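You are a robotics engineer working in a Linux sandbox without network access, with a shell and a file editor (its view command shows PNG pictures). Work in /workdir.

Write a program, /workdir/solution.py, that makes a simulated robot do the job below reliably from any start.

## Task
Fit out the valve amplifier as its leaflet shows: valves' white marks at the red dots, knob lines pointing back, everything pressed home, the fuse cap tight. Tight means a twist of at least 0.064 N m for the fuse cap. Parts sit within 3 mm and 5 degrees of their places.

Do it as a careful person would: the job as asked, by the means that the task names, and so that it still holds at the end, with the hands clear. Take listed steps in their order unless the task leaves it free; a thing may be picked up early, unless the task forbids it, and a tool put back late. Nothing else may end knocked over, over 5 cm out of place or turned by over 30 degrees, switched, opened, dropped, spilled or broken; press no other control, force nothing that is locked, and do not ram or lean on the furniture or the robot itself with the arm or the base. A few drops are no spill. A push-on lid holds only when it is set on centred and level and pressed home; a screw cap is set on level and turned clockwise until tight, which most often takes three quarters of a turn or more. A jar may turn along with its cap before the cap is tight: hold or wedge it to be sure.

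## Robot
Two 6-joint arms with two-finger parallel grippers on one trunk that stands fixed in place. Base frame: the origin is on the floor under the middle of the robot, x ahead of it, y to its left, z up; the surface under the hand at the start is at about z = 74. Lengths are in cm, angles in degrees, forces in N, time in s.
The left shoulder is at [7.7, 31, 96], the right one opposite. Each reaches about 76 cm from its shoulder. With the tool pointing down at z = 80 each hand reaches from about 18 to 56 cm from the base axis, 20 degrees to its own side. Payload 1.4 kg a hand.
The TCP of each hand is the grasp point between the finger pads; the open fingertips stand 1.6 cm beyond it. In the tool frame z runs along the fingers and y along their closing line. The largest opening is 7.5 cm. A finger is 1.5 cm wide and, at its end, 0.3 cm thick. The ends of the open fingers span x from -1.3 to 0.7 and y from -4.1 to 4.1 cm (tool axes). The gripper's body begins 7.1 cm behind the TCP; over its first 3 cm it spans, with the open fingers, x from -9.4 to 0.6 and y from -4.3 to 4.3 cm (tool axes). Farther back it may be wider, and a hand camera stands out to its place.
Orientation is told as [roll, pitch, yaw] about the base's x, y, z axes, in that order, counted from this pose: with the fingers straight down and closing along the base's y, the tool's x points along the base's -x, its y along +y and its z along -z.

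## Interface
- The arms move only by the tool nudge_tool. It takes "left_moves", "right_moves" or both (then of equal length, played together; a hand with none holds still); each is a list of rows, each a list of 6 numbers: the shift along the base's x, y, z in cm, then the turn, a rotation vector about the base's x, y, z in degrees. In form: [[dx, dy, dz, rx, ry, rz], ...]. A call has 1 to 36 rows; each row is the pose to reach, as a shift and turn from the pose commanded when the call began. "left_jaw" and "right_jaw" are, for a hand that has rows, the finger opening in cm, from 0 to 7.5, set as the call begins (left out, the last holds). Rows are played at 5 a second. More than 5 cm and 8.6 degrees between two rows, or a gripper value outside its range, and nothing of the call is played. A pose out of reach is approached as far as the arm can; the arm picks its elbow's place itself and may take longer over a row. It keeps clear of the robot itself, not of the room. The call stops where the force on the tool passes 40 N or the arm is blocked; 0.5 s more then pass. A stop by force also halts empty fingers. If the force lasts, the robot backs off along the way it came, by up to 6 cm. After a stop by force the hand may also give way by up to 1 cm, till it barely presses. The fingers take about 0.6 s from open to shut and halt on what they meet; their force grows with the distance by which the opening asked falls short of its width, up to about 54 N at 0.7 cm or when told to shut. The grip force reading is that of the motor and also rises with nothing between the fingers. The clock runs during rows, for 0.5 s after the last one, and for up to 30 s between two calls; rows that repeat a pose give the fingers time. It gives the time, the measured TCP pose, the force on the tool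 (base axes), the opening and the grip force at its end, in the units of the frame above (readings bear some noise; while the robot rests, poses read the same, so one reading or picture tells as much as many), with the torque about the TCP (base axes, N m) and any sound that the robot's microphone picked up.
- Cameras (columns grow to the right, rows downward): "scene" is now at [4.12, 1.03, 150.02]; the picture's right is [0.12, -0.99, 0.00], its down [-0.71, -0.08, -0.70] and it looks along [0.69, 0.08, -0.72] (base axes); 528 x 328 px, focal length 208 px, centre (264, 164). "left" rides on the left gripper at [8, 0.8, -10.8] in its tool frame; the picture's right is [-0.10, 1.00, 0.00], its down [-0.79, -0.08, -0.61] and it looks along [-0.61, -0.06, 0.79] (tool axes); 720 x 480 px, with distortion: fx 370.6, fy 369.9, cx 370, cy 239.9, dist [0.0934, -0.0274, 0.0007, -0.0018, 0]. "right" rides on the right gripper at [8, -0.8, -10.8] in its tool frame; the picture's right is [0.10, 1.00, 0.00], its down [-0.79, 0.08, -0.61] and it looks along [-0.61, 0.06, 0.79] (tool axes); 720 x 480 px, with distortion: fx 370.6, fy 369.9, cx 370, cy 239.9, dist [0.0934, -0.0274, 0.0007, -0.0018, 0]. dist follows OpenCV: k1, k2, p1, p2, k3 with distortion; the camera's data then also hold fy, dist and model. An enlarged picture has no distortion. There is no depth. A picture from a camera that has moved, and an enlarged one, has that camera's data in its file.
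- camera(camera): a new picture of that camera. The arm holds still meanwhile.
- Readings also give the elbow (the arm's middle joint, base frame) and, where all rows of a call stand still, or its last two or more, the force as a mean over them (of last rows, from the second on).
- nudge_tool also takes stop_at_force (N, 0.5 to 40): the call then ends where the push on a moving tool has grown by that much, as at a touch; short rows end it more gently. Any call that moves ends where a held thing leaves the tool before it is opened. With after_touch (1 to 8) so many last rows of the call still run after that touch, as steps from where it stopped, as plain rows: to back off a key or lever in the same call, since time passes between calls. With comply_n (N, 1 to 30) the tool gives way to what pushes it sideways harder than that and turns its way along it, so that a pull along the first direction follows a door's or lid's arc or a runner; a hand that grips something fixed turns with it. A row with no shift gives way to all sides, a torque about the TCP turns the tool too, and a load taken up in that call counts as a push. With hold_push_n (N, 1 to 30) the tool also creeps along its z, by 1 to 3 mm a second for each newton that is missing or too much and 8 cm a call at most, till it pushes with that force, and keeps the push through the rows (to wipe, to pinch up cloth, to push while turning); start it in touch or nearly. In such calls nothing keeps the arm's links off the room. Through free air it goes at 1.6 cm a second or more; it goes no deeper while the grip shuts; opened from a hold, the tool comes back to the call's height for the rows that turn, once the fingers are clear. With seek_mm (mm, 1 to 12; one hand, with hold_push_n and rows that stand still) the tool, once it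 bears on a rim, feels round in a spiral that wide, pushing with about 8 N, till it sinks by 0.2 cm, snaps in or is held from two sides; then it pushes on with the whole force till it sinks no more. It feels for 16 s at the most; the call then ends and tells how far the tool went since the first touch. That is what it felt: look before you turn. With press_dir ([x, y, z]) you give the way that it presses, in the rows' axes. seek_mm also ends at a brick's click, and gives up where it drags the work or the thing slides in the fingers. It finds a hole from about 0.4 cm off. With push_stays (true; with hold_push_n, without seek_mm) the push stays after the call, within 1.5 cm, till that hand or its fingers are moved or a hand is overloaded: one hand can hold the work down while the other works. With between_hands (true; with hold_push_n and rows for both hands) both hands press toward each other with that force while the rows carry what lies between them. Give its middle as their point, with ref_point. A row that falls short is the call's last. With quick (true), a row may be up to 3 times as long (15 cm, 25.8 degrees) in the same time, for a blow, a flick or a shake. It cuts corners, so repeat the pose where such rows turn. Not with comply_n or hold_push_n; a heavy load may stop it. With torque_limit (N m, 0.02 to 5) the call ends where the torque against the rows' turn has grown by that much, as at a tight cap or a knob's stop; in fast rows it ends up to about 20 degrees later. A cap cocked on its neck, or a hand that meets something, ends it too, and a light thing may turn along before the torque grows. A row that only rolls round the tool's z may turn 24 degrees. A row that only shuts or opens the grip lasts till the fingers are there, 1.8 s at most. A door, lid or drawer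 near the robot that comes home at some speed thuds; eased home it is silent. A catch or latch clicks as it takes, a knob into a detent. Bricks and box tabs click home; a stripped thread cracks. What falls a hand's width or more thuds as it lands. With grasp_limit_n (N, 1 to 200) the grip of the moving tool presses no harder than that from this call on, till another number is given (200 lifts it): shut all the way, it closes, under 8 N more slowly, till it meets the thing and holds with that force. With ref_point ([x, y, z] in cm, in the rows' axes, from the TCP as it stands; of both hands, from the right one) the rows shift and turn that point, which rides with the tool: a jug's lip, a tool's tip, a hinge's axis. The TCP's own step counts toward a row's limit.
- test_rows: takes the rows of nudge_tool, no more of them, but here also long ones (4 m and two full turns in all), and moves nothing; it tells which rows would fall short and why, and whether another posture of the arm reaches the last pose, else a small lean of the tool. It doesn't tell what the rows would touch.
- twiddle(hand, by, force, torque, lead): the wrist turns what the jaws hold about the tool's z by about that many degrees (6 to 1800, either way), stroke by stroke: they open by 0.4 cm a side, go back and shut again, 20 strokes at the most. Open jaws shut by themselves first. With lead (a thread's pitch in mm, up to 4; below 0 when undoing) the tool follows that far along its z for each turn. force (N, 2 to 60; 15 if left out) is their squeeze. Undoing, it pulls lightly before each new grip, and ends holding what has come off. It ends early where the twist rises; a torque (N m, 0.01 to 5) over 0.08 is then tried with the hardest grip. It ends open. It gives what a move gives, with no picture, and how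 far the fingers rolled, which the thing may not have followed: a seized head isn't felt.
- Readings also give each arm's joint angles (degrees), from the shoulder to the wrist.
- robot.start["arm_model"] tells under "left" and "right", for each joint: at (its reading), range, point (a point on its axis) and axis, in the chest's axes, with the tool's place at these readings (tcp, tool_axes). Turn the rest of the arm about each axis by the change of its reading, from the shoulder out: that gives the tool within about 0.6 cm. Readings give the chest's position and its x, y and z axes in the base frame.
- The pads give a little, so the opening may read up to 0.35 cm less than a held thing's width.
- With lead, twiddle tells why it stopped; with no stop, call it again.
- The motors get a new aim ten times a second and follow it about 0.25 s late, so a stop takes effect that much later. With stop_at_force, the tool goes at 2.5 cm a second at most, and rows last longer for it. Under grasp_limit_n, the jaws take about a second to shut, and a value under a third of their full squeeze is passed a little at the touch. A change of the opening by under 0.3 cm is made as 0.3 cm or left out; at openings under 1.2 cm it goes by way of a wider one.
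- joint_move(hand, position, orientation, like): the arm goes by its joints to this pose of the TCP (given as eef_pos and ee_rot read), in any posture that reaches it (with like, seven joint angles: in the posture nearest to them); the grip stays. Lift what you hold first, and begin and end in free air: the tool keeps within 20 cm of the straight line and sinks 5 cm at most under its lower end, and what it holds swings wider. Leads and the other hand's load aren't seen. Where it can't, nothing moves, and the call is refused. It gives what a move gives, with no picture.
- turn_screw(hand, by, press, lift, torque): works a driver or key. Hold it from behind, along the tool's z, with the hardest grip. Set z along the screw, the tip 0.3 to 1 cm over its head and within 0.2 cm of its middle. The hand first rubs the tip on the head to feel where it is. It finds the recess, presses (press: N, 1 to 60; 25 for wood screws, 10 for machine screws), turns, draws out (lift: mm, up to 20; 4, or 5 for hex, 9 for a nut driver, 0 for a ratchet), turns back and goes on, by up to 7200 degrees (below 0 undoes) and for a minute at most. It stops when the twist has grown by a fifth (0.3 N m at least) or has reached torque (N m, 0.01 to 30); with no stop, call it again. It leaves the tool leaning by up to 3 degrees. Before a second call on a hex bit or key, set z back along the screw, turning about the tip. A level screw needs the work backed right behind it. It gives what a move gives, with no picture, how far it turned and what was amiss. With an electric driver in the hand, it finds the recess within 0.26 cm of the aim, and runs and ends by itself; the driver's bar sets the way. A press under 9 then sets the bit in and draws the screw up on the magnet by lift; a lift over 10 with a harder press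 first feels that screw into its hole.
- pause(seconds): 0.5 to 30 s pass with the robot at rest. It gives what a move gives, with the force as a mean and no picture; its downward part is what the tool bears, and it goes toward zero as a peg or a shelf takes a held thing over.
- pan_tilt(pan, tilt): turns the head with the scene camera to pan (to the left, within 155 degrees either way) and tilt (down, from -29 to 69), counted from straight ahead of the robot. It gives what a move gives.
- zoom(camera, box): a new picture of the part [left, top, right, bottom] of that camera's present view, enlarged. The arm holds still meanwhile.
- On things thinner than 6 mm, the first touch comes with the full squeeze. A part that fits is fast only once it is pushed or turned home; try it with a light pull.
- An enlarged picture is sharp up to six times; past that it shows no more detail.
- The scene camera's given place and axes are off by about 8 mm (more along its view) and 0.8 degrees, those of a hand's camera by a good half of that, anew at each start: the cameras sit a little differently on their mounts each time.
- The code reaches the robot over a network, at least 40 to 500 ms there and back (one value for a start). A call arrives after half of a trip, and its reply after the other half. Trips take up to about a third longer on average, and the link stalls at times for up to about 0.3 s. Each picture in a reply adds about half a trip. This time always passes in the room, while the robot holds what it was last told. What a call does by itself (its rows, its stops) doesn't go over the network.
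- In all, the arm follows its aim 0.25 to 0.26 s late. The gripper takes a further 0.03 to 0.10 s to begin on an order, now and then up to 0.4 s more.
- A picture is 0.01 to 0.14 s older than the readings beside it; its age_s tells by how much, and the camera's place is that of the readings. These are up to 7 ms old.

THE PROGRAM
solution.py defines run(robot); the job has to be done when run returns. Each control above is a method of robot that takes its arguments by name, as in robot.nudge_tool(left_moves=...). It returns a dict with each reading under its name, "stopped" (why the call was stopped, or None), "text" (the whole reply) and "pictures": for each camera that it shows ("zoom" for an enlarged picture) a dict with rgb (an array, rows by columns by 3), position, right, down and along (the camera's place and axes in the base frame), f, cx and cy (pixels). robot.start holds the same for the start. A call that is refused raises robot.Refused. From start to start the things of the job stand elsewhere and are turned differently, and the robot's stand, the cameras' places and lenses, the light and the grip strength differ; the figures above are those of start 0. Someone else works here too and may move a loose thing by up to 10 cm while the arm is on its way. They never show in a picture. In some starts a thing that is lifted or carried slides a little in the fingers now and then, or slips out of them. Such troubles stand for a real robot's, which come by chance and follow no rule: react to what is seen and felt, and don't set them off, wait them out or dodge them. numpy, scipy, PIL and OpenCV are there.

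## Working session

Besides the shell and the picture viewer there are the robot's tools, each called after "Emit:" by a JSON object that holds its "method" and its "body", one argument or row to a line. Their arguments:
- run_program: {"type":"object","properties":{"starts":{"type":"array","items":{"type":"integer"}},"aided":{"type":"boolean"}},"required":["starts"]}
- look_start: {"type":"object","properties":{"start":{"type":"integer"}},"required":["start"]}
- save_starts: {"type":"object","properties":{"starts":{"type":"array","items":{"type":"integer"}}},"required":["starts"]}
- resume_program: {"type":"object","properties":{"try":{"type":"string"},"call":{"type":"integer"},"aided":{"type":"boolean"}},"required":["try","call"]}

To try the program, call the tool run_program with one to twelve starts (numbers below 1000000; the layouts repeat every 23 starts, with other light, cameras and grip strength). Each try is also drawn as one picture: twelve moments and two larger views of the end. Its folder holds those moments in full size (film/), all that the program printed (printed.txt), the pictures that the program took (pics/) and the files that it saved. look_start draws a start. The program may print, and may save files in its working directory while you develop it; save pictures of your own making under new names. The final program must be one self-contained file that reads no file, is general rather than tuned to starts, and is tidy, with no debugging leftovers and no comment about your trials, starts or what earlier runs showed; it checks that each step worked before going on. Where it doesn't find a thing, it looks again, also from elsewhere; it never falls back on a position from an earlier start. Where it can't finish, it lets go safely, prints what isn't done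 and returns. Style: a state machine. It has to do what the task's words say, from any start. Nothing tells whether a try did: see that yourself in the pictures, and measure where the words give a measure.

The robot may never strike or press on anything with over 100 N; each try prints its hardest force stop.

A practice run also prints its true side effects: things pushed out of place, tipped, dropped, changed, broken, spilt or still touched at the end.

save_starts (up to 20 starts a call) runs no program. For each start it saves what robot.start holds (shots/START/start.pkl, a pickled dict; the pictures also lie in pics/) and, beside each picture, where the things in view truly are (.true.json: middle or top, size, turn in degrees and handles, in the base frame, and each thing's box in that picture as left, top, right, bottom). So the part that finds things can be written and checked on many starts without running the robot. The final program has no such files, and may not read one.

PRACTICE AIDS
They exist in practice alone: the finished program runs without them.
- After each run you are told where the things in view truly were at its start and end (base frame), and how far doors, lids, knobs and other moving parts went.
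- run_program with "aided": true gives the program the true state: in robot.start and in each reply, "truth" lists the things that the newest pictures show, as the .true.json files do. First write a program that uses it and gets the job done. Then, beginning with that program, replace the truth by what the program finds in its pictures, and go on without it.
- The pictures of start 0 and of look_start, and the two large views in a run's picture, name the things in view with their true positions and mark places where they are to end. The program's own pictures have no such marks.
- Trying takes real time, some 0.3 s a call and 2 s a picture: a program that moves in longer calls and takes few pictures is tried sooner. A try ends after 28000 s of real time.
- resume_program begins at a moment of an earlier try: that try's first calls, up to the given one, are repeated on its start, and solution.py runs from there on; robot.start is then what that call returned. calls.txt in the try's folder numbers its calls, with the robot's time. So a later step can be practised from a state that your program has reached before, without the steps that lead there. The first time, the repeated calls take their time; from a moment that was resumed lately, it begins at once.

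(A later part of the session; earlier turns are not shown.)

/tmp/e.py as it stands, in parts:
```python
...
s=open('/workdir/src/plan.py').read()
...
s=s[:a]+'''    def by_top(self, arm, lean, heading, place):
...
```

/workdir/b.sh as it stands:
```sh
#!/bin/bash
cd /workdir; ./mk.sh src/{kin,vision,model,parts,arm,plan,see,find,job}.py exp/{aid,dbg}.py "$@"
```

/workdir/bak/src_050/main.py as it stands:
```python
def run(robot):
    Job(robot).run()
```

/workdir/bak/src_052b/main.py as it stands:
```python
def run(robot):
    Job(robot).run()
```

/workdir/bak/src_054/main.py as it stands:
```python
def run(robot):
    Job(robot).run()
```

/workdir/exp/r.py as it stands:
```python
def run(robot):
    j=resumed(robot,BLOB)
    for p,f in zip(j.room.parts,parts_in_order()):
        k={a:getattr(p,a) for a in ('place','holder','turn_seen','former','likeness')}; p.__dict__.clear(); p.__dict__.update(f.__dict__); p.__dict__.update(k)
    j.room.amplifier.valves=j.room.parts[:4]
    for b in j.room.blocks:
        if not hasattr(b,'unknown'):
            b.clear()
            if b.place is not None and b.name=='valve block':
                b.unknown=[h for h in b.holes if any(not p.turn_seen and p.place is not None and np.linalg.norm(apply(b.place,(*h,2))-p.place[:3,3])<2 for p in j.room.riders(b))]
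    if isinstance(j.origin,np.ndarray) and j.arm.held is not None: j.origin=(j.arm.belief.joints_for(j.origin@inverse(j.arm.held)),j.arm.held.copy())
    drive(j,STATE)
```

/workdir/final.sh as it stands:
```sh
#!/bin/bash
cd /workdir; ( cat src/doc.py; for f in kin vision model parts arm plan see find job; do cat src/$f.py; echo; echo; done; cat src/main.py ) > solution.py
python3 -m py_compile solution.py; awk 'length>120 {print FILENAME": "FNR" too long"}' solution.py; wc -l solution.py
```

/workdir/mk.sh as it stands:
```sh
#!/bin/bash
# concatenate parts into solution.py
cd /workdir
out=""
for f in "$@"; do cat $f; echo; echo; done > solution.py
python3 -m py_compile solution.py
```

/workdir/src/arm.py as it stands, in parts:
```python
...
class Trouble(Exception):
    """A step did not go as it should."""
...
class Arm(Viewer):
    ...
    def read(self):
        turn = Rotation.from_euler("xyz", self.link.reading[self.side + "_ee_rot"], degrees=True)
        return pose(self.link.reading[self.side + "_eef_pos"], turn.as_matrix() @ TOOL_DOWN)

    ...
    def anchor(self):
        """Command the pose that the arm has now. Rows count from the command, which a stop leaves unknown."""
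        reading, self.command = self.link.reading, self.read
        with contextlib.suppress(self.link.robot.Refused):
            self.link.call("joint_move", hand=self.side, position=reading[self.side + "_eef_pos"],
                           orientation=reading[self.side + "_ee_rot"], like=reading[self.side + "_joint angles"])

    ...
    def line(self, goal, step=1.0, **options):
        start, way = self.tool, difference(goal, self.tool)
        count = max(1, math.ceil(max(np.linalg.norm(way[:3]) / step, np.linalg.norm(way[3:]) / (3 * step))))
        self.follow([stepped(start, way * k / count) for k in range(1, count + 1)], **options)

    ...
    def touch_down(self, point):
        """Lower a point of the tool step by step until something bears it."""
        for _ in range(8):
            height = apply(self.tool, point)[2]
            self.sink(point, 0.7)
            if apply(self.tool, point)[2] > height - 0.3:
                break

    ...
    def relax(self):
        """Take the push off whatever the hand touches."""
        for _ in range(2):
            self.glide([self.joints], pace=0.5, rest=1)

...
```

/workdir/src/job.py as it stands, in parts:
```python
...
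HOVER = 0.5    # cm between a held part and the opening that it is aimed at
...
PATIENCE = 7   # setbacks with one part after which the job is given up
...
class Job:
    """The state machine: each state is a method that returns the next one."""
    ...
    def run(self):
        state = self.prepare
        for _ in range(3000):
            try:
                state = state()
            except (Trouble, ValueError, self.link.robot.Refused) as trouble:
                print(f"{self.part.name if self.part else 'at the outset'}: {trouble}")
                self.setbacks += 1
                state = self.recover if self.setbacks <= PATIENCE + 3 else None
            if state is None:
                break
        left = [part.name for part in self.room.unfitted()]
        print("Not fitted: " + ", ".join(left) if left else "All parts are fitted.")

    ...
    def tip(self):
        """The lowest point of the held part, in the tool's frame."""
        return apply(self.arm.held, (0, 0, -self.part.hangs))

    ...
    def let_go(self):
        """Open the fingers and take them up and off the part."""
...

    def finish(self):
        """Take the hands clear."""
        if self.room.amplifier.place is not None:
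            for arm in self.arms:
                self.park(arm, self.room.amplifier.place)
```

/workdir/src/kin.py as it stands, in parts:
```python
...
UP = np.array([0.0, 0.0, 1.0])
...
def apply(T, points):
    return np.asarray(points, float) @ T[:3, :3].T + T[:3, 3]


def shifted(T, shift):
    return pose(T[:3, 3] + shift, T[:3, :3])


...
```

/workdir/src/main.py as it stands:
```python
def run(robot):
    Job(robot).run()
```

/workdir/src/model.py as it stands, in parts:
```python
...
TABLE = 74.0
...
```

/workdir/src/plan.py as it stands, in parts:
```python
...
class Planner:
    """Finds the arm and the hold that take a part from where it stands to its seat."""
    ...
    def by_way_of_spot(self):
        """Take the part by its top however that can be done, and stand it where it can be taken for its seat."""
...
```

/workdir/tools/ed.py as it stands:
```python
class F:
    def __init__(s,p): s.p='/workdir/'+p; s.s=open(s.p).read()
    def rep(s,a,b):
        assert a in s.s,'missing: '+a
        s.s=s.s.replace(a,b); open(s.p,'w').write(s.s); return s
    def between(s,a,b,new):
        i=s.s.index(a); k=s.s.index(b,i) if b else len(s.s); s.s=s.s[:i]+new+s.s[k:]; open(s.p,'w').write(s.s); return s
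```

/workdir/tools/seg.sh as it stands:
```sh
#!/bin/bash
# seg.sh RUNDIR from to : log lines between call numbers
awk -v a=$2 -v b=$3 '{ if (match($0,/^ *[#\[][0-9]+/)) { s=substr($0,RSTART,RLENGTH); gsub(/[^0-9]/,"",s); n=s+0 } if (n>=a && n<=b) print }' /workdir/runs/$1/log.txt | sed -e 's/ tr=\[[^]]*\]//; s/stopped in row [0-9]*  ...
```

```bash
cd /workdir && cat src/see.py src/find.py
```

```text
# ------------------------------------------------------ measuring from near by

GOOD = 0.5    # share of its marks that a model has to meet


def calibrate_mount(arm, view):
    """Find where the hand camera truly sits from the open fingers in its picture."""
    T, marks = inverse(arm.mount), finger_marks(arm.opening)
    depths = [shifted(T, (0, 0, d)) for d in np.arange(-1.6, 1.7, 0.2)]
    starts = search(view, marks, T, disc(1.6, 0.08, arm.mount[:3, 0], arm.mount[:3, 1]), depths, 0.08, 3)
    spread = variances(1, 1, 1, 0.4, 0.4, 0.4)
    best = max((refine(view, lambda _: marks, start, start, spread, (0.2, 0.12, 0.08, 0.05, 0.05)) for start in starts),
               key=lambda fit: fit.support)
    if best.support > 0.75:
        arm.mount = inverse(best.T)
    return best.support > 0.75


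def moved_screens(T, screens):
    return [(shape, T @ at, margin) for shape, at, margin in screens]


class Subject:
    """A thing in a camera's view, with all that may hide it. Its poses are given in the camera's frame.

    A round thing may prove to be turned about its axis; that spin is kept apart from the fitted pose."""

    def __init__(self, thing, expected, viewer, room):
        self.thing, self.expected, self.spin, self.turn_seen = thing, expected, np.eye(4), False
        place = viewer.camera @ expected
        self.fixed = moved_screens(inverse(place), room.screens(thing, place))
        self.hand = viewer.hand(0.07 if thing in room.parts else 0.15)

    def screens(self, T):
        return moved_screens(inverse(self.spin), self.fixed + moved_screens(inverse(T), self.hand))

    def marks(self, T):
        return self.thing.marks(inverse(T @ self.spin)[:3, 3], self.screens(T)).moved(self.spin)

    def fit(self, view, spread, draws=0):
        """Fit from the expected pose; where that is poor, search round it, and then round poses drawn by chance."""
        expected = self.expected
        fits = [refine(view, self.marks, expected, expected, spread, (0.3, 0.2, 0.12, 0.07, 0.05))]
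        for step in [np.zeros(6), *np.random.default_rng(0).multivariate_normal(np.zeros(6), 2 * spread, draws)]:
            if max(fit.support for fit in fits) < 0.75:
                fits += self.fits_round(view, nudged(expected, step), spread)
        return self.spun(view, max(fits, key=lambda fit: fit.merit), spread)

    def fits_round(self, view, middle, spread):
        """The best few fits as far round a pose as it is in doubt."""
        doubt = math.sqrt(np.linalg.eigvalsh(spread[:3, :3])[-1])
        grain = float(np.clip(doubt / 3, 0.06, 0.2))
        heights = math.sqrt(spread[2, 2]) * (np.linspace(-1.5, 1.5, 5) if doubt > 0.4 else vec(-1.5, 0, 1.5))
        turns = math.sqrt(spread[5, 5]) * np.linspace(-2, 2, 7) if self.thing.angular else (0,)
        variants = [middle @ pose((0, 0, z), rot_z(turn)) for turn in turns for z in heights]
        reaches = [reach for reach in (0.5, 0.4, 0.3, 0.2, 0.12, 0.07, 0.05) if reach <= 2.5 * grain + 0.06]
        starts = search(view, self.marks(middle), middle, disc(min(3 * doubt + 0.4, 4.5), grain), variants, grain, 3)
        return [refine(view, self.marks, start, self.expected, spread, reaches) for start in starts]

    def spun(self, view, fit, spread):
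        """The fit once more, if the thing's stripe lies elsewhere than the fit has it."""
        if self.thing.badge is None or fit.support < GOOD:
            return fit
        turn = self.thing.badge.turn(view, fit.T, [(self.thing.opaque, np.eye(4), -0.04)] + self.screens(fit.T))
        self.turn_seen = turn is not None and self.thing.match(view, fit.T, self.screens(fit.T)) > 0
        if turn is None or abs(turn) < 3:
            return fit
        drift = own_step(fit.T, self.expected)[5]
        self.spin = pose(rotation=rot_z(turn + drift))
        return refine(view, self.marks, fit.T @ pose(rotation=rot_z(-drift)), self.expected, spread, (0.07, 0.05))


def in_sight(viewer, thing, room):
    """Whether the camera should see enough of a standing thing from where it is."""
    T = inverse(viewer.camera) @ thing.place
    return len(visible_marks(viewer.lens, T, Subject(thing, T, viewer, room).marks(T))) >= thing.enough


def sight(arm, view, thing, room, draws=0):
    """Find a standing thing in the hand camera's picture; correct the belief about hand and thing by it."""
    expected, slopes = arm.belief.expect(arm.joints, arm.mount, thing)
    spread = slopes @ arm.belief.covariance @ slopes.T
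    if thing is room.amplifier:
        spread += variances(0.02, 0.02, 0.02, 0.05, 0.05, 0.05)
    else:
        ray = np.r_[0.008 * inverse(expected)[:3, 3], 0, 0, 0]
        spread += variances(0.03, 0.03, 0.03, 1.5, 1.5, 1.0) + np.outer(ray, ray)
    subject = Subject(thing, expected, arm, room)
    fit = subject.fit(view, spread, draws)
    if fit.support > GOOD:
        arm.belief.learn(slopes, spread, own_step(fit.T, expected), fit.covariance)
        thing.place, thing.turn_seen = thing.place @ subject.spin, thing.turn_seen or subject.turn_seen
    return fit


def sight_seated(arm, view, part, room):
    """Find a part on its seat: the fit, and its shift and turn from there."""
    expected = inverse(arm.camera) @ room.seat(part)
    subject = Subject(part, expected, arm, room)
    fit = subject.fit(view, variances(0.05, 0.05, 0.3, 0.5, 0.5, 4.0))
    return fit, own_step(fit.T @ subject.spin, expected)


def spread_in_hand(held, pivot, sigmas):
    """Covariance, in a held part's axes, of shifts and of turns about a pivot given in the tool's axes."""
    R, slopes = held[:3, :3], np.eye(6)
    slopes[:3, 3:] = np.radians(np.cross(np.eye(3), held[:3, 3] - pivot)).T
    slopes = np.vstack([R.T @ slopes[:3], R.T @ slopes[3:]]) * sigmas
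    return slopes @ slopes.T


def sight_bent(arm, view, room, force):
    """Find the amplifier while a push bends the arm, which teaches nothing about the arm at rest."""
    expected = inverse(arm.camera) @ room.amplifier.place
    spread = spread_in_hand(arm.mount @ expected, np.zeros(3), (1 + force / 5) * vec(0.12, 0.12, 0.12, 0.4, 0.4, 0.4))
    return Subject(room.amplifier, expected, arm, room).fit(view, spread)


def held_spread(held, part):
    return spread_in_hand(held, vec(*part.pad), vec(0.25, 0.08, 0.25, 1.5, 2.5, 1.5))


def sight_slid(arm, view, part, room):
    """Where the held part seems to have slid or swung to, between the fingers or onto its seat; None if nowhere."""
    expected, gripped = inverse(arm.mount) @ arm.held, apply(inverse(arm.held), part.pad)[2]
    subject, across = Subject(part, expected, arm, room), inverse(arm.held)[:3, 1]
    ahead = unit(np.cross(across, UP))
    turns = [pose(rotation=rot(roll * ahead + swing * across))
             for roll in range(-12, 13, 2) for swing in range(-24, 25, 6)]

    def fitted(start):
        return refine(view, subject.marks, start, start, held_spread(arm.mount @ start, part), (0.2, 0.12, 0.07, 0.05))

    fits, seated = [fitted(expected)], inverse(arm.camera) @ room.seat(part)
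    x, y, z = own_step(expected, seated)[:3]
    if fits[0].support < 0.8 and z < 0 and math.hypot(x, y) < 3:
        fits.append(Subject(part, seated, arm, room).fit(view, variances(0.15, 0.15, 0.4, 2.0, 2.0, 1.0)))
    for slide in np.arange(-3.0, 1.3, 0.6):
        if fits[0].support < 0.8 and 0.5 < gripped - slide < part.body.top + 1.2:
            slid, pivot = expected @ pose((0, 0, slide)), pose((0, 0, min(gripped - slide, part.shoulder)))
            variants = [slid @ pivot @ turn @ inverse(pivot) for turn in turns]
            fits += map(fitted, search(view, subject.marks(slid), slid, disc(0.45, 0.1, UP, ahead), variants, 0.1, 2))
    enough = max(50, 0.55 * fits[0].count)
    fit = max(fits, key=lambda fit: fit.support * min(1.0, fit.count / enough) + 0.08 * (fit is fits[0]))
    return arm.mount @ fit.T if fit is not fits[0] and fit.support > 0.65 else None


def sight_held(arm, held, part, room):
    """Measure in an enlarged picture how the part sits between the fingers, from a guess: its support and its pose."""
    view = arm.close_up(apply(arm.tool @ held, [(0, 0, -part.hangs), (0, 0, min(part.body.top, 3.2))]), 1.5)
    expected, spread = inverse(arm.mount) @ held, held_spread(held, part)
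    subject = Subject(part, expected, arm, room)
    fit = subject.fit(view, spread)
    if fit.support > GOOD:
        T = refine(view, subject.marks, fit.T, expected, spread, (0.04, 0.025, 0.025)).T @ subject.spin
        held = arm.mount @ T @ pose(rotation=rot_z(part.further_turn(view, T)))
    return fit.support, held
# ------------------------------------------------------ finding things from afar

ZONE = Box((-32, -50, 0), (20, 40, 0))    # where things are looked for, round the amplifier


def ramp(values, low, high):
    return np.clip((values - low) / (high - low), 0, 1)


class Finding:
    """Where a fit puts a thing that stands upright at a known height, and how sure that is."""

    def __init__(self, subject, fit, camera, height):
        found, eye = camera @ fit.T @ subject.spin, camera[:3, 3]
        ray = found[:3, 3] - eye
        self.place = pose(eye + ray * (height - eye[2]) / ray[2], rot_z(bearing(found[:3, 0])))
        self.fit, self.turn_seen, self.likeness, self.match = fit, subject.turn_seen, 0.0, 0


class Outlook:
    """A camera's present view, in which things are looked for by their colours and then, enlarged, by their edges."""

    def __init__(self, viewer, view, room):
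        self.viewer, self.view, self.room, self.camera = viewer, view, room, viewer.camera
        self.eye, self.back = self.camera[:3, 3], inverse(self.camera)
        table = self.eye * (1, 1, 0) + UP * TABLE + disc(100, 2.0)
        table = table[self.sees(table) & (table[:, 0] > 0)]
        grey = np.median(view.sample(self.pixels(table)) if len(table) > 20 else view.rgb.reshape(-1, 3), axis=0)
        shade = np.log((cv2.GaussianBlur(view.rgb, (0, 0), 0.8) + 6) / (grey + 6))
        red, blue, light = shade[..., 0] - shade[..., 1], shade[..., 2] - shade[..., 1], shade.max(axis=2)
        warm = ramp(red - blue, 0.25, 0.45) * ramp(-blue - 0.3 * red, -0.05, 0.1)
        yellow = ramp(-blue - 1.5 * red, 0.0, 0.15)
        self.colours = [ramp(red + 0.8 * blue, 0.25, 0.5) * ramp(red, 0.3, 0.5), warm * yellow, warm * (1 - yellow),
                        ramp(blue - red, 0.25, 0.5), ramp(-light, 0.35, 0.65), ramp(light, 0.15, 0.35)]

    def pixels(self, points):
        return self.view.project(apply(self.back, points))

    def shows(self, points):
        return self.view.contains(self.pixels(points)) & (apply(self.back, points)[..., 2] > 5)

    def sees(self, points, without=None):
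        """Which points are in the picture with nothing known in front of them."""
        seen = self.shows(points)
        screens = self.room.screens(without) + moved_screens(self.camera, self.viewer.hand(0.15))
        seen[seen] = ~hidden(points[seen], self.eye, screens)
        return seen

    def likeness(self, thing, points, yaw=0.0):
        """How well the picture has the thing's colours if it stands at each of the points."""
        scores = []
        for swatch in thing.swatches:
            pixels = self.pixels(points[:, None] + swatch.points @ rot_z(yaw).T)
            scores.append(self.view.sample(pixels, self.colours[swatch.colour]) @ swatch.weights)
        return np.mean(scores, axis=0)

    def likeness_in_place(self, thing):
        return self.likeness(thing, thing.place[None, :3, 3], bearing(thing.place[:3, 0]))[0]

    def guesses(self, thing, around, zone):
        """The best few poses in a zone round a pose at which the picture has the thing's colours."""
        points = apply(around, zone.grid(thing.grain, 0.0))
        tell = thing.swatches[0].points[0, 2] * UP
        points, options = points[self.shows(points + tell)], []
        for yaw in bearing(around[:3, 0]) + np.array(thing.yaws if len(points) else []):
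            score = self.likeness(thing, points, yaw)
            options.append(np.c_[points, np.full(len(points), yaw), score][score > 0.3])
        options, found = np.concatenate(options or [np.zeros((0, 5))]), []
        options = options[self.sees(options[:, :3] + tell, without=thing)]
        while len(options) and len(found) < 5:
            best = options[options[:, 4].argmax()]
            found.append(pose(best[:3], rot_z(best[3])))
            options = options[(np.linalg.norm(options[:, :3] - best[:3], axis=1) > 6 * thing.grain)
                              | (np.abs(wrap(2 * (options[:, 3] - best[3]))) > 50)]
        return found

    def close_up(self, thing, places):
        return self.viewer.close_up(np.concatenate([apply(place, thing.body.corners()) for place in places]), 3.0)

    def measure(self, thing, guess, view, doubt):
        subject = Subject(thing, self.back @ guess, self.viewer, self.room)
        fit = subject.fit(view, variances(doubt, doubt, max(0.3 * doubt, self.viewer.doubt), 0.7, 0.7, 6.0))
        finding = Finding(subject, fit, self.camera, guess[2, 3])
        if fit.support > GOOD:
            finding.match = thing.match(view, fit.T @ subject.spin, subject.screens(fit.T))
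        if thing.swatches:
            finding.likeness = self.likeness(thing, finding.place[None, :3, 3], bearing(finding.place[:3, 0]))[0]
        return finding

    def find(self, thing, around, zone):
        """The best finding of a thing that stands on the table, or None."""
        findings = []
        for guess in self.guesses(thing, around, zone):
            finding = self.measure(thing, guess, self.close_up(thing, [guess]), 1.3 * thing.grain)
            if finding.fit.support > 0.6 and finding.likeness > 0.4 and self.room.has_room_for(thing, finding.place):
                findings.append(finding)
                if finding.fit.support > 0.75:
                    break
        return max(findings, key=lambda finding: finding.fit.support + finding.likeness, default=None)

    def fill(self, block):
        """Tell in which holes of the block those of its parts stand that are not yet known, and how they are turned."""
        parts = [part for part in self.room.riders(block) if not part.turn_seen]
        places = {hole: block.place @ pose((*hole, parts[0].stands)) for hole in block.unknown}
        largest = max((part.body for part in parts), key=lambda body: body.top)
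        if parts[0].place is None:
            block.stand_ins = [(largest, place) for place in places.values()]
        view = self.close_up(parts[0], places.values())
        for part, hole in itertools.product(parts, places):
            finding = self.measure(part, places[hole], view, 0.12)
            shape = min(1.0, finding.fit.count / 300) * (finding.fit.support - 0.45)
            block.evidence[part.name, hole] += shape + 0.5 * finding.match
        order = max(itertools.permutations(places, len(parts)),
                    key=lambda order: math.fsum(block.evidence[part.name, hole] for part, hole in zip(parts, order)))
        for part, hole in zip(parts, order):
            part.place = places[hole]
        block.stand_ins = [(largest, places[hole]) for hole in places
                           if hole not in order and max(block.evidence[part.name, hole] for part in parts) > -0.15]
        for part, hole in zip(parts, order):
            finding = self.measure(part, part.place, view, 0.12)
            part.place[:3, :3], part.turn_seen = finding.place[:3, :3], finding.turn_seen
            if part.turn_seen:
                block.unknown.remove(hole)
        if all(part.turn_seen for part in parts):
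            block.stand_ins = []

    def look_for(self, things):
        """Note the places of those things that are in view, and of the parts that stand in them."""
        for thing in things:
            finding = self.find(thing, self.room.amplifier.place, ZONE)
            if finding is not None:
                thing.place, thing.turn_seen = finding.place, finding.turn_seen
                if self.room.riders(thing):
                    self.fill(thing)


class Coverage:
    """How likely each spot of the table is to hold a missing thing."""

    def __init__(self, room):
        cells = ZONE.grid(4.0, 1.0)
        cells = cells[room.amplifier.body.distance(cells) > 1]
        self.cells, self.looks = apply(room.amplifier.place, cells), 0
        self.odds = np.exp(-(np.linalg.norm(cells, axis=1) / 35) ** 2)
        self.odds[ROBOT_PLATE.distance(self.cells * (1, 1, 0) + UP * ROBOT_PLATE.middle[2]) < 0.5] *= 0.05
        for thing in room.missing():
            if thing.former is not None:
                self.odds *= 1 + 19 * (np.linalg.norm((self.cells - thing.former)[:, :2], axis=1) < 12)

    def note(self, outlook, screens=()):
        screened = behind_plate(self.cells, outlook.eye, 2.0) | hidden(self.cells, outlook.eye, screens)
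        self.odds[outlook.sees(self.cells) & ~screened] *= 0.2
        self.looks += 1

    def worth(self, spot, eye):
        """The share of the odds round a spot that an eye sees past the robot's plate."""
        near = self.odds * (np.linalg.norm(self.cells - spot, axis=1) < 9)
        return near @ ~behind_plate(self.cells, eye, 2.0) / near.sum()

    def next_spot(self):
        nearness = np.exp(-np.square(self.cells[:, None] - self.cells).sum(axis=2) / 10.0 ** 2)
        best = int((self.odds * (nearness @ self.odds)).argmax())
        self.odds *= 1 - 0.5 * nearness[best]
        self.looks += 0.25
        return self.cells[best]
```

```bash
cd /workdir && cat > /tmp/e2.py <<'EOF'
exec(open('tools/ed.py').read())
j=F('src/job.py')
j.rep('''                state = self.recover if self.setbacks <= PATIENCE + 3 else None
''','''                state = self.recover if self.setbacks <= PATIENCE + 1 else self.give_up
''')
j.rep('''            if state is None:
                break
''','''            if state is None or self.setbacks > PATIENCE + 3:
                break
''')
j.rep('''    def finish(self):
''','''    def give_up(self):
        """Where a held part cannot even be set aside, lower it onto what is under it and let go."""
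        arm = self.arm
        if arm is not None and arm.held is not None:
            arm.anchor()
            with contextlib.suppress(Trouble):
                arm.line(shifted(arm.tool, UP * (TABLE + HOVER - apply(arm.tool, self.tip())[2])), stop_at_force=20)
            arm.touch_down(self.tip())
            arm.relax()
            self.let_go()
        return self.finish

    def finish(self):
''')
EOF
python3 /tmp/e2.py; ./final.sh; cat exp/dbg.py | head -80; ls runs | tail -8; grep -n "carry" runs/057_start194/printed.txt | head -20
```

```text
2421 solution.py
import pickle, time, traceback, copy, base64
np.set_printoptions(precision=2,suppress=True,linewidth=220)
LOGF=open('log.txt','w'); KEEPF=open('keep.pkl','wb'); JOB=[None]; LAST={}
def log(*a): print(*a,file=LOGF,flush=True)
def keep(**k): pickle.dump(k,KEEPF); KEEPF.flush()
def ncall(): return JOB[0].link.robot._n-1+globals().get('OFFSET',0)
def truth_of(part):
    j=JOB[0]; c=[t for t in j.link.reading.get('truth') or [] if part is not None and t['name']==TRUE_NAME.get(part.name,part.name)]
    at=(j.arm.tool@j.arm.held)[:3,3] if j.arm is not None and j.arm.held is not None and part is j.part else part.place[:3,3] if part is not None and part.place is not None else 0
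    return min(c,key=lambda t:np.linalg.norm(vec(*t['centre'])-at)) if c else None
def tstr(t): return '' if t is None else 'T%s/%g/%g'%(tuple(t['centre']),t['yaw']+90,t['tilt'])
def snapshot(j):
    robot=j.link.robot; reading=j.link.reading; j.link.robot=j.link.reading=None; rgb=[a.lens.rgb for a in j.arms+[j.head]]
    for a in j.arms+[j.head]: a.lens.rgb=None
    first=j.__dict__.pop('prepare',None); b=freeze(j)
    j.link.robot,j.link.reading=robot,reading
    for a,r in zip(j.arms+[j.head],rgb): a.lens.rgb=r
    return b
class _P(pickle.Pickler):
    def persistent_id(s,o): return o.__name__ if isinstance(o,type) and globals().get(o.__name__) is o and (o.__name__=='Plan' or o.__module__ not in ('builtins','collections')) and not o.__module__.startswith(('numpy','scipy')) else None
class _U(pickle.Unpickler):
    def persistent_load(s,n): return globals()[n]
def freeze(o):
    import io; f=io.BytesIO(); _P(f,4).dump(o); return f.getvalue()
def thaw(b):
    import io; return _U(io.BytesIO(b)).load()
Arm.force=property(lambda s:vec(*(s.link.reading.get(s.side+'_mean force') or s.link.reading[s.side+'_wrist_force'])))
_call=Link.call
def call(s,name,**k):
    r=_call(s,name,**k); j=JOB[0]; a=j.arm if j else None
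    extra=[l for l in r['text'].split('\n') if l.startswith('heard') or 'short' in l or 'seek_mm' in k and not l.startswith(('left','right','chest','head','time'))]
    if a is not None and (j.verbose or extra or r['stopped']):
        rows=k.get(a.side+'_moves'); cmd=stepped(a.command,np.array(rows[-1])) if rows else a.command; qc=a.kinematics.solve(cmd)
        where='off=%s'%j.offset()[[0,1,2,3,4,5]] if a.held is not None else 'p=%s'%a.tool[:3,3]
        log(f"   #{ncall()} {name[:5]}{len(rows or [])} t={r['time']:.0f} {where} tr={None if qc is None else qc-a.joints} Fz={a.force[2]:.0f} Mz={r[a.side+'_torque'][2]} o={a.opening}/{r[a.side+'_finger_force']}",tstr(truth_of(j.part)),r['stopped'] or '',*extra)
    return r
Link.call=call
_vinit=View.__init__
def vinit(s,p): _vinit(s,p); s.n=ncall() if JOB[0] else -1
View.__init__=vinit
def _wrap(f,kind):
    def g(arm,view,thing,room,*a,**k):
        views=[view]
        j=JOB[0]; before=arm.tool; held=arm.held; place=thing.place; t=time.process_time(); snap=snapshot(j)
        fit=f(arm,view,thing,room,*a,**k)
        keep(kind=kind,name=thing.name,ns=[v.n for v in views],side=arm.side,job=snap,reading={k:v for k,v in j.link.reading.items() if k not in('pictures',)},T=fit.T,support=fit.support,count=fit.count)
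        more=''
        if kind in('held','slid'): more='dheld=%s'%own_step(arm.held,held)
        elif thing is not room.amplifier: more='at=%s %.0f d=%s %s'%(thing.place[:3,3],rotvec(thing.place[:3,:3])[2],difference(thing.place,place)[[0,1,2,5]],tstr(truth_of(thing)))
        if fit.count>8 or thing is not room.amplifier: log(f'  #{views[-1].n} {kind} {thing.name} {fit.support:.2f}/{fit.count} dtool={difference(arm.tool,before)}',more,'off=%s'%j.offset() if arm.held is not None else '','%.1fs'%(time.process_time()-t))
        return fit
    return g
sight=_wrap(sight,'sight')
_slid,_held=sight_slid,sight_held
def sight_slid(arm,view,part,room):
    j=JOB[0]; snap=snapshot(j); h=_slid(arm,view,part,room)
    keep(kind='slid',name=part.name,ns=[view.n],side=arm.side,job=snap,reading={k:v for k,v in j.link.reading.items() if k!='pictures'},T=inverse(arm.mount)@(arm.held if h is None else h),support=1,count=0)
    if h is not None: log(f'  #{view.n} slid {part.name} 1.00/0 dheld={own_step(h,arm.held)}')
    return h
def sight_held(arm,held,part,room):
    j=JOB[0]; snap=snapshot(j); s,h=_held(arm,held,part,room)
    keep(kind='held',name=part.name,ns=[ncall()],side=arm.side,job=snap,reading={k:v for k,v in j.link.reading.items() if k!='pictures'},T=inverse(arm.mount)@h,support=s,count=0)
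    log(f'  #{ncall()} held {part.name} {s:.2f}/0 dheld={own_step(h,arm.held)} off={own_step(arm.tool@h,room.seat(part))}')
    return s,h
_hul=Job.height_under_load
def hul(j,f):
    snap=snapshot(j); h=_hul(j,f); keep(kind='load',name='amplifier',n=ncall(),job=snap,h=h); log(f'  #{ncall()} height {h:.2f} read {j.offset()[2]:.2f} at {f} N',tstr(truth_of(j.part))); return h
Job.height_under_load=hul
class Halt(BaseException): pass
STATES='prepare find_amplifier survey search choose inspect approach reach grasp lift set_aside carry align insert back_off slide press lower set_on screw regrip release check retake recover finish'.split()+globals().get('MORE_STATES',[])
def _state(name):
    f=getattr(Job,name)
    def g(j):
        p=j.plan
        log(f"[{ncall()}] {name} {j.part and j.part.name} t={j.link.reading['time']:.0f} cpu={time.process_time():.0f}",(p.arm.side,p.lean,p.pick_heading,p.seat_heading,round(float(p.cost),1),None if p.spot is None else p.spot[:2,3]) if name=='approach' else '')
        keep(kind='state',name=name,part=j.part and j.part.name,n=ncall(),job=snapshot(j))
        if globals().get('UNTIL') and UNTIL(j,name): raise Halt()
        try: return f(j)
        except (Trouble,j.link.robot.Refused) as e: log('TROUBLE',name,j.part and j.part.name,repr(e)); raise
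        except ValueError: log('TROUBLE',traceback.format_exc()); raise
057_start194
057_start195
057_start197
057_start198
057_start202
057_start205
058_start175
059_start194
```

```bash
cd /workdir && sed -n 80,120p exp/dbg.py; sed -i 's/retake recover finish/retake recover give_up finish/' exp/dbg.py; grep -E "^\[" runs/057_start194/log.txt | grep -E "lift|choose" | head -30; cat tools/blob.py
```

```text
        except ValueError: log('TROUBLE',traceback.format_exc()); raise
    g.__name__=name; setattr(Job,name,g)
for _n in STATES: _state(_n)
def drive(j,first=None):
    JOB[0]=j
    if first: j.prepare=getattr(j,first)
    try: j.run()
    except Halt: pass
    except Exception: log(traceback.format_exc()); print(traceback.format_exc()[-600:])
_seated=sight_seated
def sight_seated(arm,view,part,room):
    snap=snapshot(JOB[0]); fit,off=_seated(arm,view,part,room)
    keep(kind='seated',name=part.name,ns=[view.n],side=arm.side,job=snap,reading={k:v for k,v in JOB[0].link.reading.items() if k!='pictures'},T=fit.T,support=fit.support,count=fit.count)
    log(f'  #{view.n} seated {part.name} {fit.support:.2f}/{fit.count} off={off}',tstr(truth_of(part))); return fit,off
def resumed(robot,blob):
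    j=thaw(base64.b64decode(blob)); j.link.robot,j.link.reading,j.link.sounds=robot,robot.start,[]; JOB[0]=j; return j
Job.verbose=True

SEEN={}
def note_truth(r):
    for t in r.get('truth') or []:
        if JOB[0] and JOB[0].part is None: SEEN[(t['name'],tuple(t['centre']))]=t
_pic=Viewer.picture
def pic(s):
    r=s.link.robot.camera(camera=s.name); note_truth(r); return View(r['pictures'][s.name])
Viewer.picture=pic
_oinit=Outlook.__init__
def oinit(s,viewer,view,room):
    _oinit(s,viewer,view,room); keep(kind='outlook',name=viewer.name,n=view.n,job=snapshot(JOB[0]),reading={k:v for k,v in JOB[0].link.reading.items() if k!='pictures'}); log(f'  #{view.n} outlook {viewer.name} eye={s.eye}')
Outlook.__init__=oinit
_meas=Outlook.measure
def meas(s,thing,guess,view,doubt):
    t=time.process_time(); f=_meas(s,thing,guess,view,doubt)
    keep(kind='measure',name=thing.name,n=view.n,o=s.view.n,viewer=s.viewer.name,guess=guess,doubt=doubt,T=f.fit.T,support=f.fit.support,count=f.fit.count,place=f.place,likeness=f.likeness,job=snapshot(JOB[0]))
    log(f'  #{view.n} measure {thing.name} guess={guess[:2,3]} -> {f.place[:2,3]} {bearing(f.place[:3,0]):.0f}{"*" if f.turn_seen else ""} s={f.fit.support:.2f}/{f.fit.count} like={f.likeness:.2f} m={f.match} {time.process_time()-t:.1f}s')
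    return f
Outlook.measure=meas
def compare(j):
    room=j.room; T=list(SEEN.values()); keep(kind='truth',truth=T)
    a=[t for t in T if t['name']=='valve amplifier']
    if not a or room.amplifier.place is None: return
[67] choose None t=55 cpu=20 
[72] choose rectifier t=63 cpu=21 
[84] lift rectifier t=82 cpu=24 
[111] choose rectifier t=120 cpu=29 
[124] lift output R t=142 cpu=32 
[158] choose output R t=195 cpu=42 
[172] lift output L t=219 cpu=44 
[208] choose output L t=273 cpu=53 
[224] lift driver t=297 cpu=55 
[254] choose driver t=338 cpu=62 
[266] lift shield t=356 cpu=64 
[302] choose shield t=393 cpu=67 
[314] lift fuse t=410 cpu=68 
[337] choose fuse t=441 cpu=73 
[349] lift fuse cap t=457 cpu=73 
[469] choose fuse cap t=666 cpu=81 
[485] choose small knob t=691 cpu=84 
[497] lift small knob t=712 cpu=87 
[529] choose small knob t=751 cpu=89 
[541] lift large knob t=775 cpu=96 
[559] choose large knob t=805 cpu=97 
[570] lift large knob t=825 cpu=100 
exec(open('/workdir/tools/lib.py').read()); import base64
run=find_run(sys.argv[1])
k=[k for k in kept(run) if k['kind']=='state' and k['n']==int(sys.argv[2])][int(sys.argv[3]) if len(sys.argv)>3 else 0]
print(run,k['name'],k['part'],len(k['job'])); open('exp/blob.py','w').write('BLOB=%r\nSTATE=%r\nOFFSET=%d\n'%(base64.b64encode(k['job']).decode(),k['name'],k['n']+OFF.get(run[5:8],0)))
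```

```bash
cd /workdir && python3 tools/blob.py 057:194 337 && cat > exp/u.py <<'EOF'
UNTIL=lambda j,name: False
_best=Planner.best; ONCE=["fuse cap"]
def best(s):
    if s.part.name in ONCE:
        ONCE.remove(s.part.name); return s.by_way_of_spot()
    return _best(s)
Planner.best=best
_tr=Job.travel
def travel(j,arm,goal,jaw=None):
    if arm.held is not None and j.part.name=="small knob": raise Trouble("there is no free way")
    return _tr(j,arm,goal,jaw)
Job.travel=travel
EOF
./b.sh exp/blob.py exp/u.py exp/r.py
```

```text
runs/057_start194 search fuse 41013
```

Emit:
{"method": "resume_program", "body": {
  "try": "057_start194",
  "call": 337,
  "aided": true
}}

```text
start 194: the program ran to its end; ended at 802 s after 226 calls; force stops 0; side effects: none; picture: runs/060_start194/film.png
truly, at the start (base frame, cm): glass fuse middle [28.0, 55.9, 76.0], turned -26.0 degrees; small driver valve middle [61.1, 22.0, 79.0], turned -11.0 degrees; black output valve middle [57.0, 28.0, 79.9], turned -26.0 degrees; black output valve middle [67.0, 26.1, 79.9], turned -96.0 degrees; red rectifier valve middle [63.0, 32.0, 79.6], turned -76.0 degrees; valve shield middle [33.9, 60.6, 78.8], turned -31.0 degrees; small knob middle [46.2, 9.8, 74.9], turned -61.0 degrees; valve amplifier middle [36.8, 39.6, 79.7], turned -45.0 degrees; fuse block middle [28.0, 55.9, 74.8], turned -26.0 degrees; valve block middle [62.0, 27.0, 75.0], turned -56.0 degrees
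truly, at the end (base frame, cm): small driver valve middle [30.4, 45.7, 83.9], turned -45.0 degrees; black output valve middle [38.8, 37.3, 84.9], turned -45.0 degrees; black output valve middle [34.7, 41.3, 84.9], turned -45.0 degrees; red rectifier valve middle [42.9, 33.2, 84.6], turned -45.0 degrees; valve shield middle [30.4, 45.7, 84.0], turned -37.0 degrees; fuse cap middle [38.5, 29.3, 81.6], turned -81.0 degrees; small knob middle [46.0, 9.9, 74.9], turned -61.0 degrees; white f key middle [8.3, 63.4, 74.8], turned -46.0 degrees; white high c key middle [4.5, 67.2, 74.8], turned -46.0 degrees; white d key middle [0.6, 71.1, 74.8], turned -47.0 degrees; fuse block middle [27.9, 55.9, 74.8], turned -26.0 degrees; white a key middle [-3.2, 74.9, 74.8], turned -47.0 degrees; valve amplifier middle [36.8, 39.6, 79.7], turned -45.0 degrees
fuse cap: it is not where it was
small knob: there is no free way
small knob: there is no free way
small knob: there is no free way
small knob: there is no free way
small knob: there is no free way
small knob: there is no free way
small knob: there is no free way
small knob: there is no free way
small knob: there is no free way
Not fitted: small knob, large knob
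```

```bash
cd /workdir && W=190 tools/seg.sh 060_start194 337 420 | cut -c1-200 | grep -v "measure" | head -70; tail -25 runs/060_start194/log.txt | cut -c1-170
```

```text
[337] search fuse 
[337] choose fuse 
 #338 joint0 p=[ 8.81 54.54 98.99] Fz=-1 Mz=-0.01 o=1.43/0.1 T(11.6, 51.6, 75.1)/26/0 
 #339 joint0 p=[ 8.81 54.54 98.99] Fz=0 Mz=-0.02 o=1.43/0.0 T(11.6, 51.6, 75.1)/26/0 
[339] approach fuse cap ('left', -5, 76, 76, 1.9, array([39.26, 14.07]))
 #340 nudge8 p=[12.46 53.44 84.37] Fz=1 Mz=-0.03 o=3.44/0.1 T(11.6, 51.6, 75.1)/26/0 
 #341 sight fuse cap 0.89/106 dtool=[ 0.07 -0.24 -0.07 -0.47 -0.19 -0. ] at=[12.26 53.23 74.01] 45 d=[-0.45 0.34 0.01 -0. ] T(11.6, 51.6, 75.1)/26/0 0.2s
[341] reach fuse cap 
 #342 nudge7 p=[12.16 53.18 79.31] Fz=1 Mz=0.04 o=3.44/0.0 T(11.6, 51.6, 75.1)/26/0 
 #343 sight fuse cap 0.84/106 dtool=[ 0.03 -0.09 -0.05 -0.17 -0.1 -0.01] at=[12.16 53.24 74.01] 45 d=[-0.1 0.01 0.01 -0. ] T(11.6, 51.6, 75.1)/26/0 0.0s
 #344 nudge8 p=[12.17 53.01 76.94] Fz=1 Mz=0.03 o=3.44/0.1 T(11.6, 51.6, 75.1)/26/0 
 #345 nudge1 p=[12.25 53.02 76.71] Fz=0 Mz=-0.05 o=3.44/0.2 T(11.6, 51.6, 75.1)/26/0 
 #346 sight fuse cap 0.88/106 dtool=[-0.02 -0.06 -0.03 -0.11 0.02 -0. ] at=[12.19 53.24 74.02] 45 d=[ 0.02 -0. 0. -0. ] T(11.6, 51.6, 75.1)/26/0 0.0s
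 #347 nudge1 p=[12.22 53.15 76.65] Fz=-0 Mz=-0.05 o=3.44/0.0 T(11.6, 51.6, 75.1)/26/0 
 #348 nudge1 p=[12.26 53.12 76.67] Fz=-0 Mz=-0.02 o=3.44/0.0 T(11.6, 51.6, 75.1)/26/0 
[348] grasp fuse cap 
 #349 nudge8 p=[12.33 53.05 76.67] Fz=0 Mz=-0.01 o=1.86/37.5 T(11.7, 51.6, 75.1)/27/0 
[349] lift fuse cap 
 #350 nudge14 off=[-3.27 35.87 0.56 0.18 -0.09 0.32] Fz=-1 Mz=0.01 o=1.86/37.5 T(11.4, 52.0, 82.0)/27/0 
[350] set_aside fuse cap 
 #351 nudge26 off=[-11.87 -11.68 -3.04 -0.43 -0.77 -65.34] Fz=1 Mz=-0.02 o=1.86/38.1 T(38.6, 12.8, 78.8)/-39/2 
 #353 held fuse cap 0.95/0 dheld=[-0. -0.07 0.01 0.37 -0.16 -0. ] off=[-11.94 -11.7 -3.03 -0.2 -1.12 -65.34]
 #354 nudge5 off=[-12.11 -11.56 -6.2 0.22 0.37 -65.08] Fz=1 Mz=-0.01 o=1.86/37.1 T(38.4, 12.8, 75.6)/-38/1 
 #355 nudge1 off=[-12.01 -11.84 -6.26 -0.22 -0.23 -65.21] Fz=0 Mz=0.02 o=1.86/37.4 T(38.6, 12.7, 75.6)/-38/1 
 #356 nudge1 off=[-12.09 -11.65 -6.23 0. 0.14 -65.25] Fz=-1 Mz=-0.01 o=1.86/37.3 T(38.5, 12.7, 75.6)/-38/1 
 #357 nudge1 off=[-12.1 -11.67 -6.2 0. 0.14 -65.25] Fz=-0 Mz=-0.03 o=1.86/37.7 T(38.5, 12.7, 75.6)/-38/1 
 #358 nudge5 off=[-12.17 -11.52 -6.71 0.21 0.67 -65.1 ] Fz=3 Mz=0.01 o=1.86/37.4 T(38.3, 12.7, 75.1)/-38/1 
 #359 nudge5 off=[-12.22 -11.55 -6.74 0.35 0.96 -65.23] Fz=5 Mz=0.01 o=1.86/37.2 T(38.3, 12.7, 75.1)/-38/1 
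 #360 nudge2 off=[-12.18 -11.55 -6.69 0.28 0.89 -65.12] Fz=-0 Mz=-0.02 o=1.86/36.8 T(38.3, 12.7, 75.1)/-38/1 
 #361 nudge2 off=[-12.18 -11.54 -6.69 0.35 0.96 -65.13] Fz=0 Mz=-0.02 o=1.86/37.9 T(38.3, 12.7, 75.1)/-38/1 
 #362 nudge4 off=[-12.16 -11.54 -6.69 0.35 0.96 -65.13] Fz=0 Mz=0.02 o=2.85/0.1 T(38.3, 12.8, 75.1)/-38/0 
 #363 nudge5 p=[39.12 13.98 79.96] Fz=-1 Mz=-0.02 o=2.85/0.0 T(38.3, 12.8, 75.1)/-38/0 
[363] survey fuse cap 
 #364 nudge24 p=[ 9.04 54.4 98.94] Fz=1 Mz=0.04 o=2.85/0.0 T(38.3, 12.8, 75.1)/-38/0 
 #365 pan_t0 p=[ 9.04 54.4 98.94] Fz=1 Mz=0.0 o=2.85/0.1 T(38.3, 12.8, 75.1)/-38/0 
 #367 outlook scene eye=[ 0.9 5.67 148.77]
[368] search fuse cap 
[368] choose fuse cap 
 #369 joint0 p=[ 9.1 54.42 98.95] Fz=-0 Mz=0.02 o=2.85/0.0 T(38.3, 12.8, 75.1)/-38/0 
 #370 joint0 p=[ 9.08 54.42 98.95] Fz=1 Mz=0.0 o=2.85/0.1 T(38.3, 12.8, 75.1)/-38/0 
[370] approach fuse cap ('left', 35, -15, -20, 1.2, None)
 #371 nudge24 p=[35.38 16.81 82.03] Fz=2 Mz=0.04 o=3.35/0.1 T(38.3, 12.8, 75.1)/-38/0 
 #372 sight fuse cap 0.90/107 dtool=[ 0.13 0.03 0.11 0.07 -0.34 0.08] at=[39.4 13.62 73.99] -20 d=[ 0.13 -0.41 -0.01 0.05] T(38.3, 12.8, 75.1)/-38/0 0.2s
[372] reach fuse cap 
 #373 nudge7 p=[37.35 14.98 77.72] Fz=2 Mz=-0.02 o=3.35/0.0 T(45.4, 16.7, 75.1)/-32/0 
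 #374 nudge1 p=[37.75 14.73 77.94] Fz=-0 Mz=-0.03 o=3.35/0.0 T(45.4, 16.7, 75.1)/-32/0 
 #375 sight fuse cap 0.09/106 dtool=[-0. -0. -0. -0. 0.01 -0. ] at=[39.4 13.62 73.99] -20 d=[0. 0. 0. 0.] T(45.4, 16.7, 75.1)/-32/0 0.1s
TROUBLE reach fuse cap Trouble('it is not where it was')
[375] recover fuse cap 
 #376 joint0 p=[37.74 14.74 77.94] Fz=1 Mz=0.04 o=3.35/0.0 T(45.4, 16.7, 75.1)/-32/0 
 #377 joint0 p=[37.74 14.74 77.94] Fz=0 Mz=-0.01 o=3.35/0.0 T(45.4, 16.7, 75.1)/-32/0 
 #378 nudge4 p=[37.74 14.74 77.94] Fz=0 Mz=0.01 o=3.35/0.1 T(45.4, 16.7, 75.1)/-32/0 
 #379 nudge6 p=[35.88 16.02 81.62] Fz=-2 Mz=0.04 o=3.35/0.0 T(45.4, 16.7, 75.1)/-32/0 
[379] survey fuse cap 
 #380 nudge25 p=[ 8.87 54.39 98.94] Fz=0 Mz=-0.03 o=3.35/0.1 T(45.4, 16.7, 75.1)/-32/0 
 #381 pan_t0 p=[ 8.87 54.39 98.94] Fz=-0 Mz=0.03 o=3.35/0.0 T(45.4, 16.7, 75.1)/-32/0 
 #383 outlook scene eye=[ 0.9 5.67 148.77]
[385] search fuse cap 
[385] choose fuse cap 
 #386 joint0 p=[ 8.91 54.39 98.94] Fz=-0 Mz=-0.02 o=3.35/0.1 T(45.4, 16.7, 75.1)/-32/0 
 #387 joint0 p=[ 8.91 54.39 98.94] Fz=0 Mz=-0.01 o=3.35/0.1 T(45.4, 16.7, 75.1)/-32/0 
[387] approach fuse cap ('left', 35, -60, -20, 1.1, None)
 #388 nudge24 p=[42. 19.35 82.28] Fz=1 Mz=-0.03 o=3.35/0.1 T(45.4, 16.7, 75.1)/-32/0 
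 #389 sight fuse cap 0.89/107 dtool=[ 0.1 0.07 0.1 0.13 -0.26 0.11] at=[46.64 17.85 73.99] 45 d=[ 0.12 -0.41 -0.01 -0.02] T(45.4, 16.7, 75.1)/-32/0 0.2s
[389] reach fuse cap 
 #390 nudge7 p=[44.24 18.43 77.77] Fz=1 Mz=-0.01 o=3.35/0.0 T(45.4, 16.7, 75.1)/-32/0 
 #391 nudge1 p=[44.77 18.29 78.07] Fz=-1 Mz=-0.08 o=3.35/0.0 T(45.4, 16.7, 75.1)/-32/0 
 #392 nudge1 p=[44.61 18.43 78. ] Fz=-0 Mz=-0.02 o=3.35/0.1 T(45.4, 16.7, 75.1)/-32/0 
 #393 sight fuse cap 0.94/107 dtool=[ 0.05 -0.01 0.05 0.01 -0.11 -0. ] at=[46.65 17.86 73.99] 44 d=[ 0.02 0.01 -0. -1.03] T(45.4, 16.7, 75.1)/-32/0 0.0s
 #394 nudge9 p=[45.74 18.2 75.84] Fz=2 Mz=0.02 o=3.35/0.1 T(45.4, 16.7, 75.1)/-32/0 
   #549 joint0 t=779 off=[ -8.35 -33.89  -0.76   0.2    0.14 -15.15] tr=[0. 0. 0. 0. 0. 0.] Fz=-0 Mz=0.02 o=2.01/50.9 T(46.2, 9.8, 79.6)/29/0 
   #550 joint0 t=780 off=[ -8.35 -33.89  -0.76   0.2    0.14 -15.15] tr=[0. 0. 0. 0. 0. 0.] Fz=-1 Mz=0.03 o=2.01/50.8 T(46.2, 9.8, 79.6)/29/0 
[550] set_aside small knob t=780 cpu=21 
TROUBLE set_aside small knob Trouble('there is no free way')
[550] recover small knob t=780 cpu=21 
   #551 joint0 t=780 off=[ -8.35 -33.89  -0.76   0.2    0.14 -15.15] tr=[0. 0. 0. 0. 0. 0.] Fz=0 Mz=-0.02 o=2.01/50.5 T(46.2, 9.8, 79.6)/29/0 
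   #552 joint0 t=781 off=[ -8.35 -33.89  -0.76   0.2    0.14 -15.15] tr=[0. 0. 0. 0. 0. 0.] Fz=0 Mz=-0.01 o=2.01/51.0 T(46.2, 9.8, 79.6)/29/0 
[552] set_aside small knob t=781 cpu=21 
TROUBLE set_aside small knob Trouble('there is no free way')
[552] recover small knob t=781 cpu=21 
   #553 joint0 t=782 off=[ -8.35 -33.89  -0.76   0.2    0.14 -15.15] tr=[0. 0. 0. 0. 0. 0.] Fz=0 Mz=-0.03 o=2.01/50.6 T(46.2, 9.8, 79.6)/29/0 
   #554 joint0 t=783 off=[ -8.35 -33.89  -0.76   0.2    0.14 -15.15] tr=[0. 0. 0. 0. 0. 0.] Fz=-1 Mz=0.0 o=2.01/51.1 T(46.2, 9.8, 79.6)/29/0 
[554] set_aside small knob t=783 cpu=21 
TROUBLE set_aside small knob Trouble('there is no free way')
[554] give_up small knob t=783 cpu=21 
   #555 joint0 t=784 off=[ -8.35 -33.89  -0.76   0.2    0.14 -15.15] tr=[0. 0. 0. 0. 0. 0.] Fz=-0 Mz=0.01 o=2.01/51.5 T(46.2, 9.8, 79.6)/29/0 
   #556 nudge5 t=786 off=[ -8.45 -33.96  -5.09   0.15   0.07 -15.3 ] tr=[-0.    0.69  0.23 -0.06 -0.3   0.16] Fz=0 Mz=-0.03 o=2.01/50.9 T(46.2, 9.8, 75.4)/29/0 
   #557 nudge5 t=788 off=[ -8.46 -33.77  -5.53   0.7    0.31 -15.25] tr=[ 0.05  1.05  0.36 -0.15 -0.2   0.13] Fz=4 Mz=-0.02 o=2.01/50.9 T(46.1, 9.9, 75.0)/29/0 
   #558 nudge5 t=790 off=[ -8.47 -33.77  -5.54   0.97   0.33 -15.29] tr=[-0.    1.47  0.75 -0.58 -0.25  0.1 ] Fz=4 Mz=-0.01 o=2.01/51.2 T(46.1, 9.9, 75.0)/29/1 
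   #559 nudge3 t=791 off=[ -8.39 -33.73  -5.46   0.97   0.33 -15.19] tr=[ 0.11  0.11 -0.02 -0.09 -0.    0.01] Fz=0 Mz=0.01 o=2.01/51.1 T(46.0, 9.9, 75.0)/29/1 
   #560 nudge2 t=792 off=[ -8.37 -33.72  -5.45   0.97   0.33 -15.09] tr=[ 0.04  0.    0.02 -0.06  0.   -0.07] Fz=-1 Mz=-0.02 o=2.01/51.0 T(46.0, 9.9, 75.0)/29/1 
   #561 nudge4 t=794 off=[ -8.37 -33.73  -5.45   0.97   0.33 -15.2 ] tr=[ 0.03  0.02 -0.02  0.01 -0.    0.03] Fz=-0 Mz=-0.05 o=2.91/0.0 T(46.0, 9.9, 74.9)/29/0 
   #562 nudge5 t=795 p=[46.98 11.03 79.04] tr=[ 0.   -1.23 -0.08  0.17  0.25 -0.11] Fz=-1 Mz=0.01 o=2.91/0.1 T(46.0, 9.9, 74.9)/29/0 
[562] finish small knob t=795 cpu=21 
   #563 nudge27 t=802 p=[ 8.53 54.27 99.13] tr=[ 0.11  0.23 -0.29 -0.24 -0.4   0.01] Fz=-1 Mz=0.06 o=2.91/0.0 T(46.0, 9.9, 74.9)/29/0 
```

```bash
cd /workdir && ./final.sh && cp solution.py bak/final_061.py && rm -rf bak/src_061 && cp -r src bak/src_061 && python3 -m pyflakes solution.py 2>&1 | head; df -h /workdir | tail -1; du -sh runs
```

```text
2421 solution.py
python3.13: No module named pyflakes
/dev/vda        252G  9.9G   72G  13% /
8.3G	runs
```

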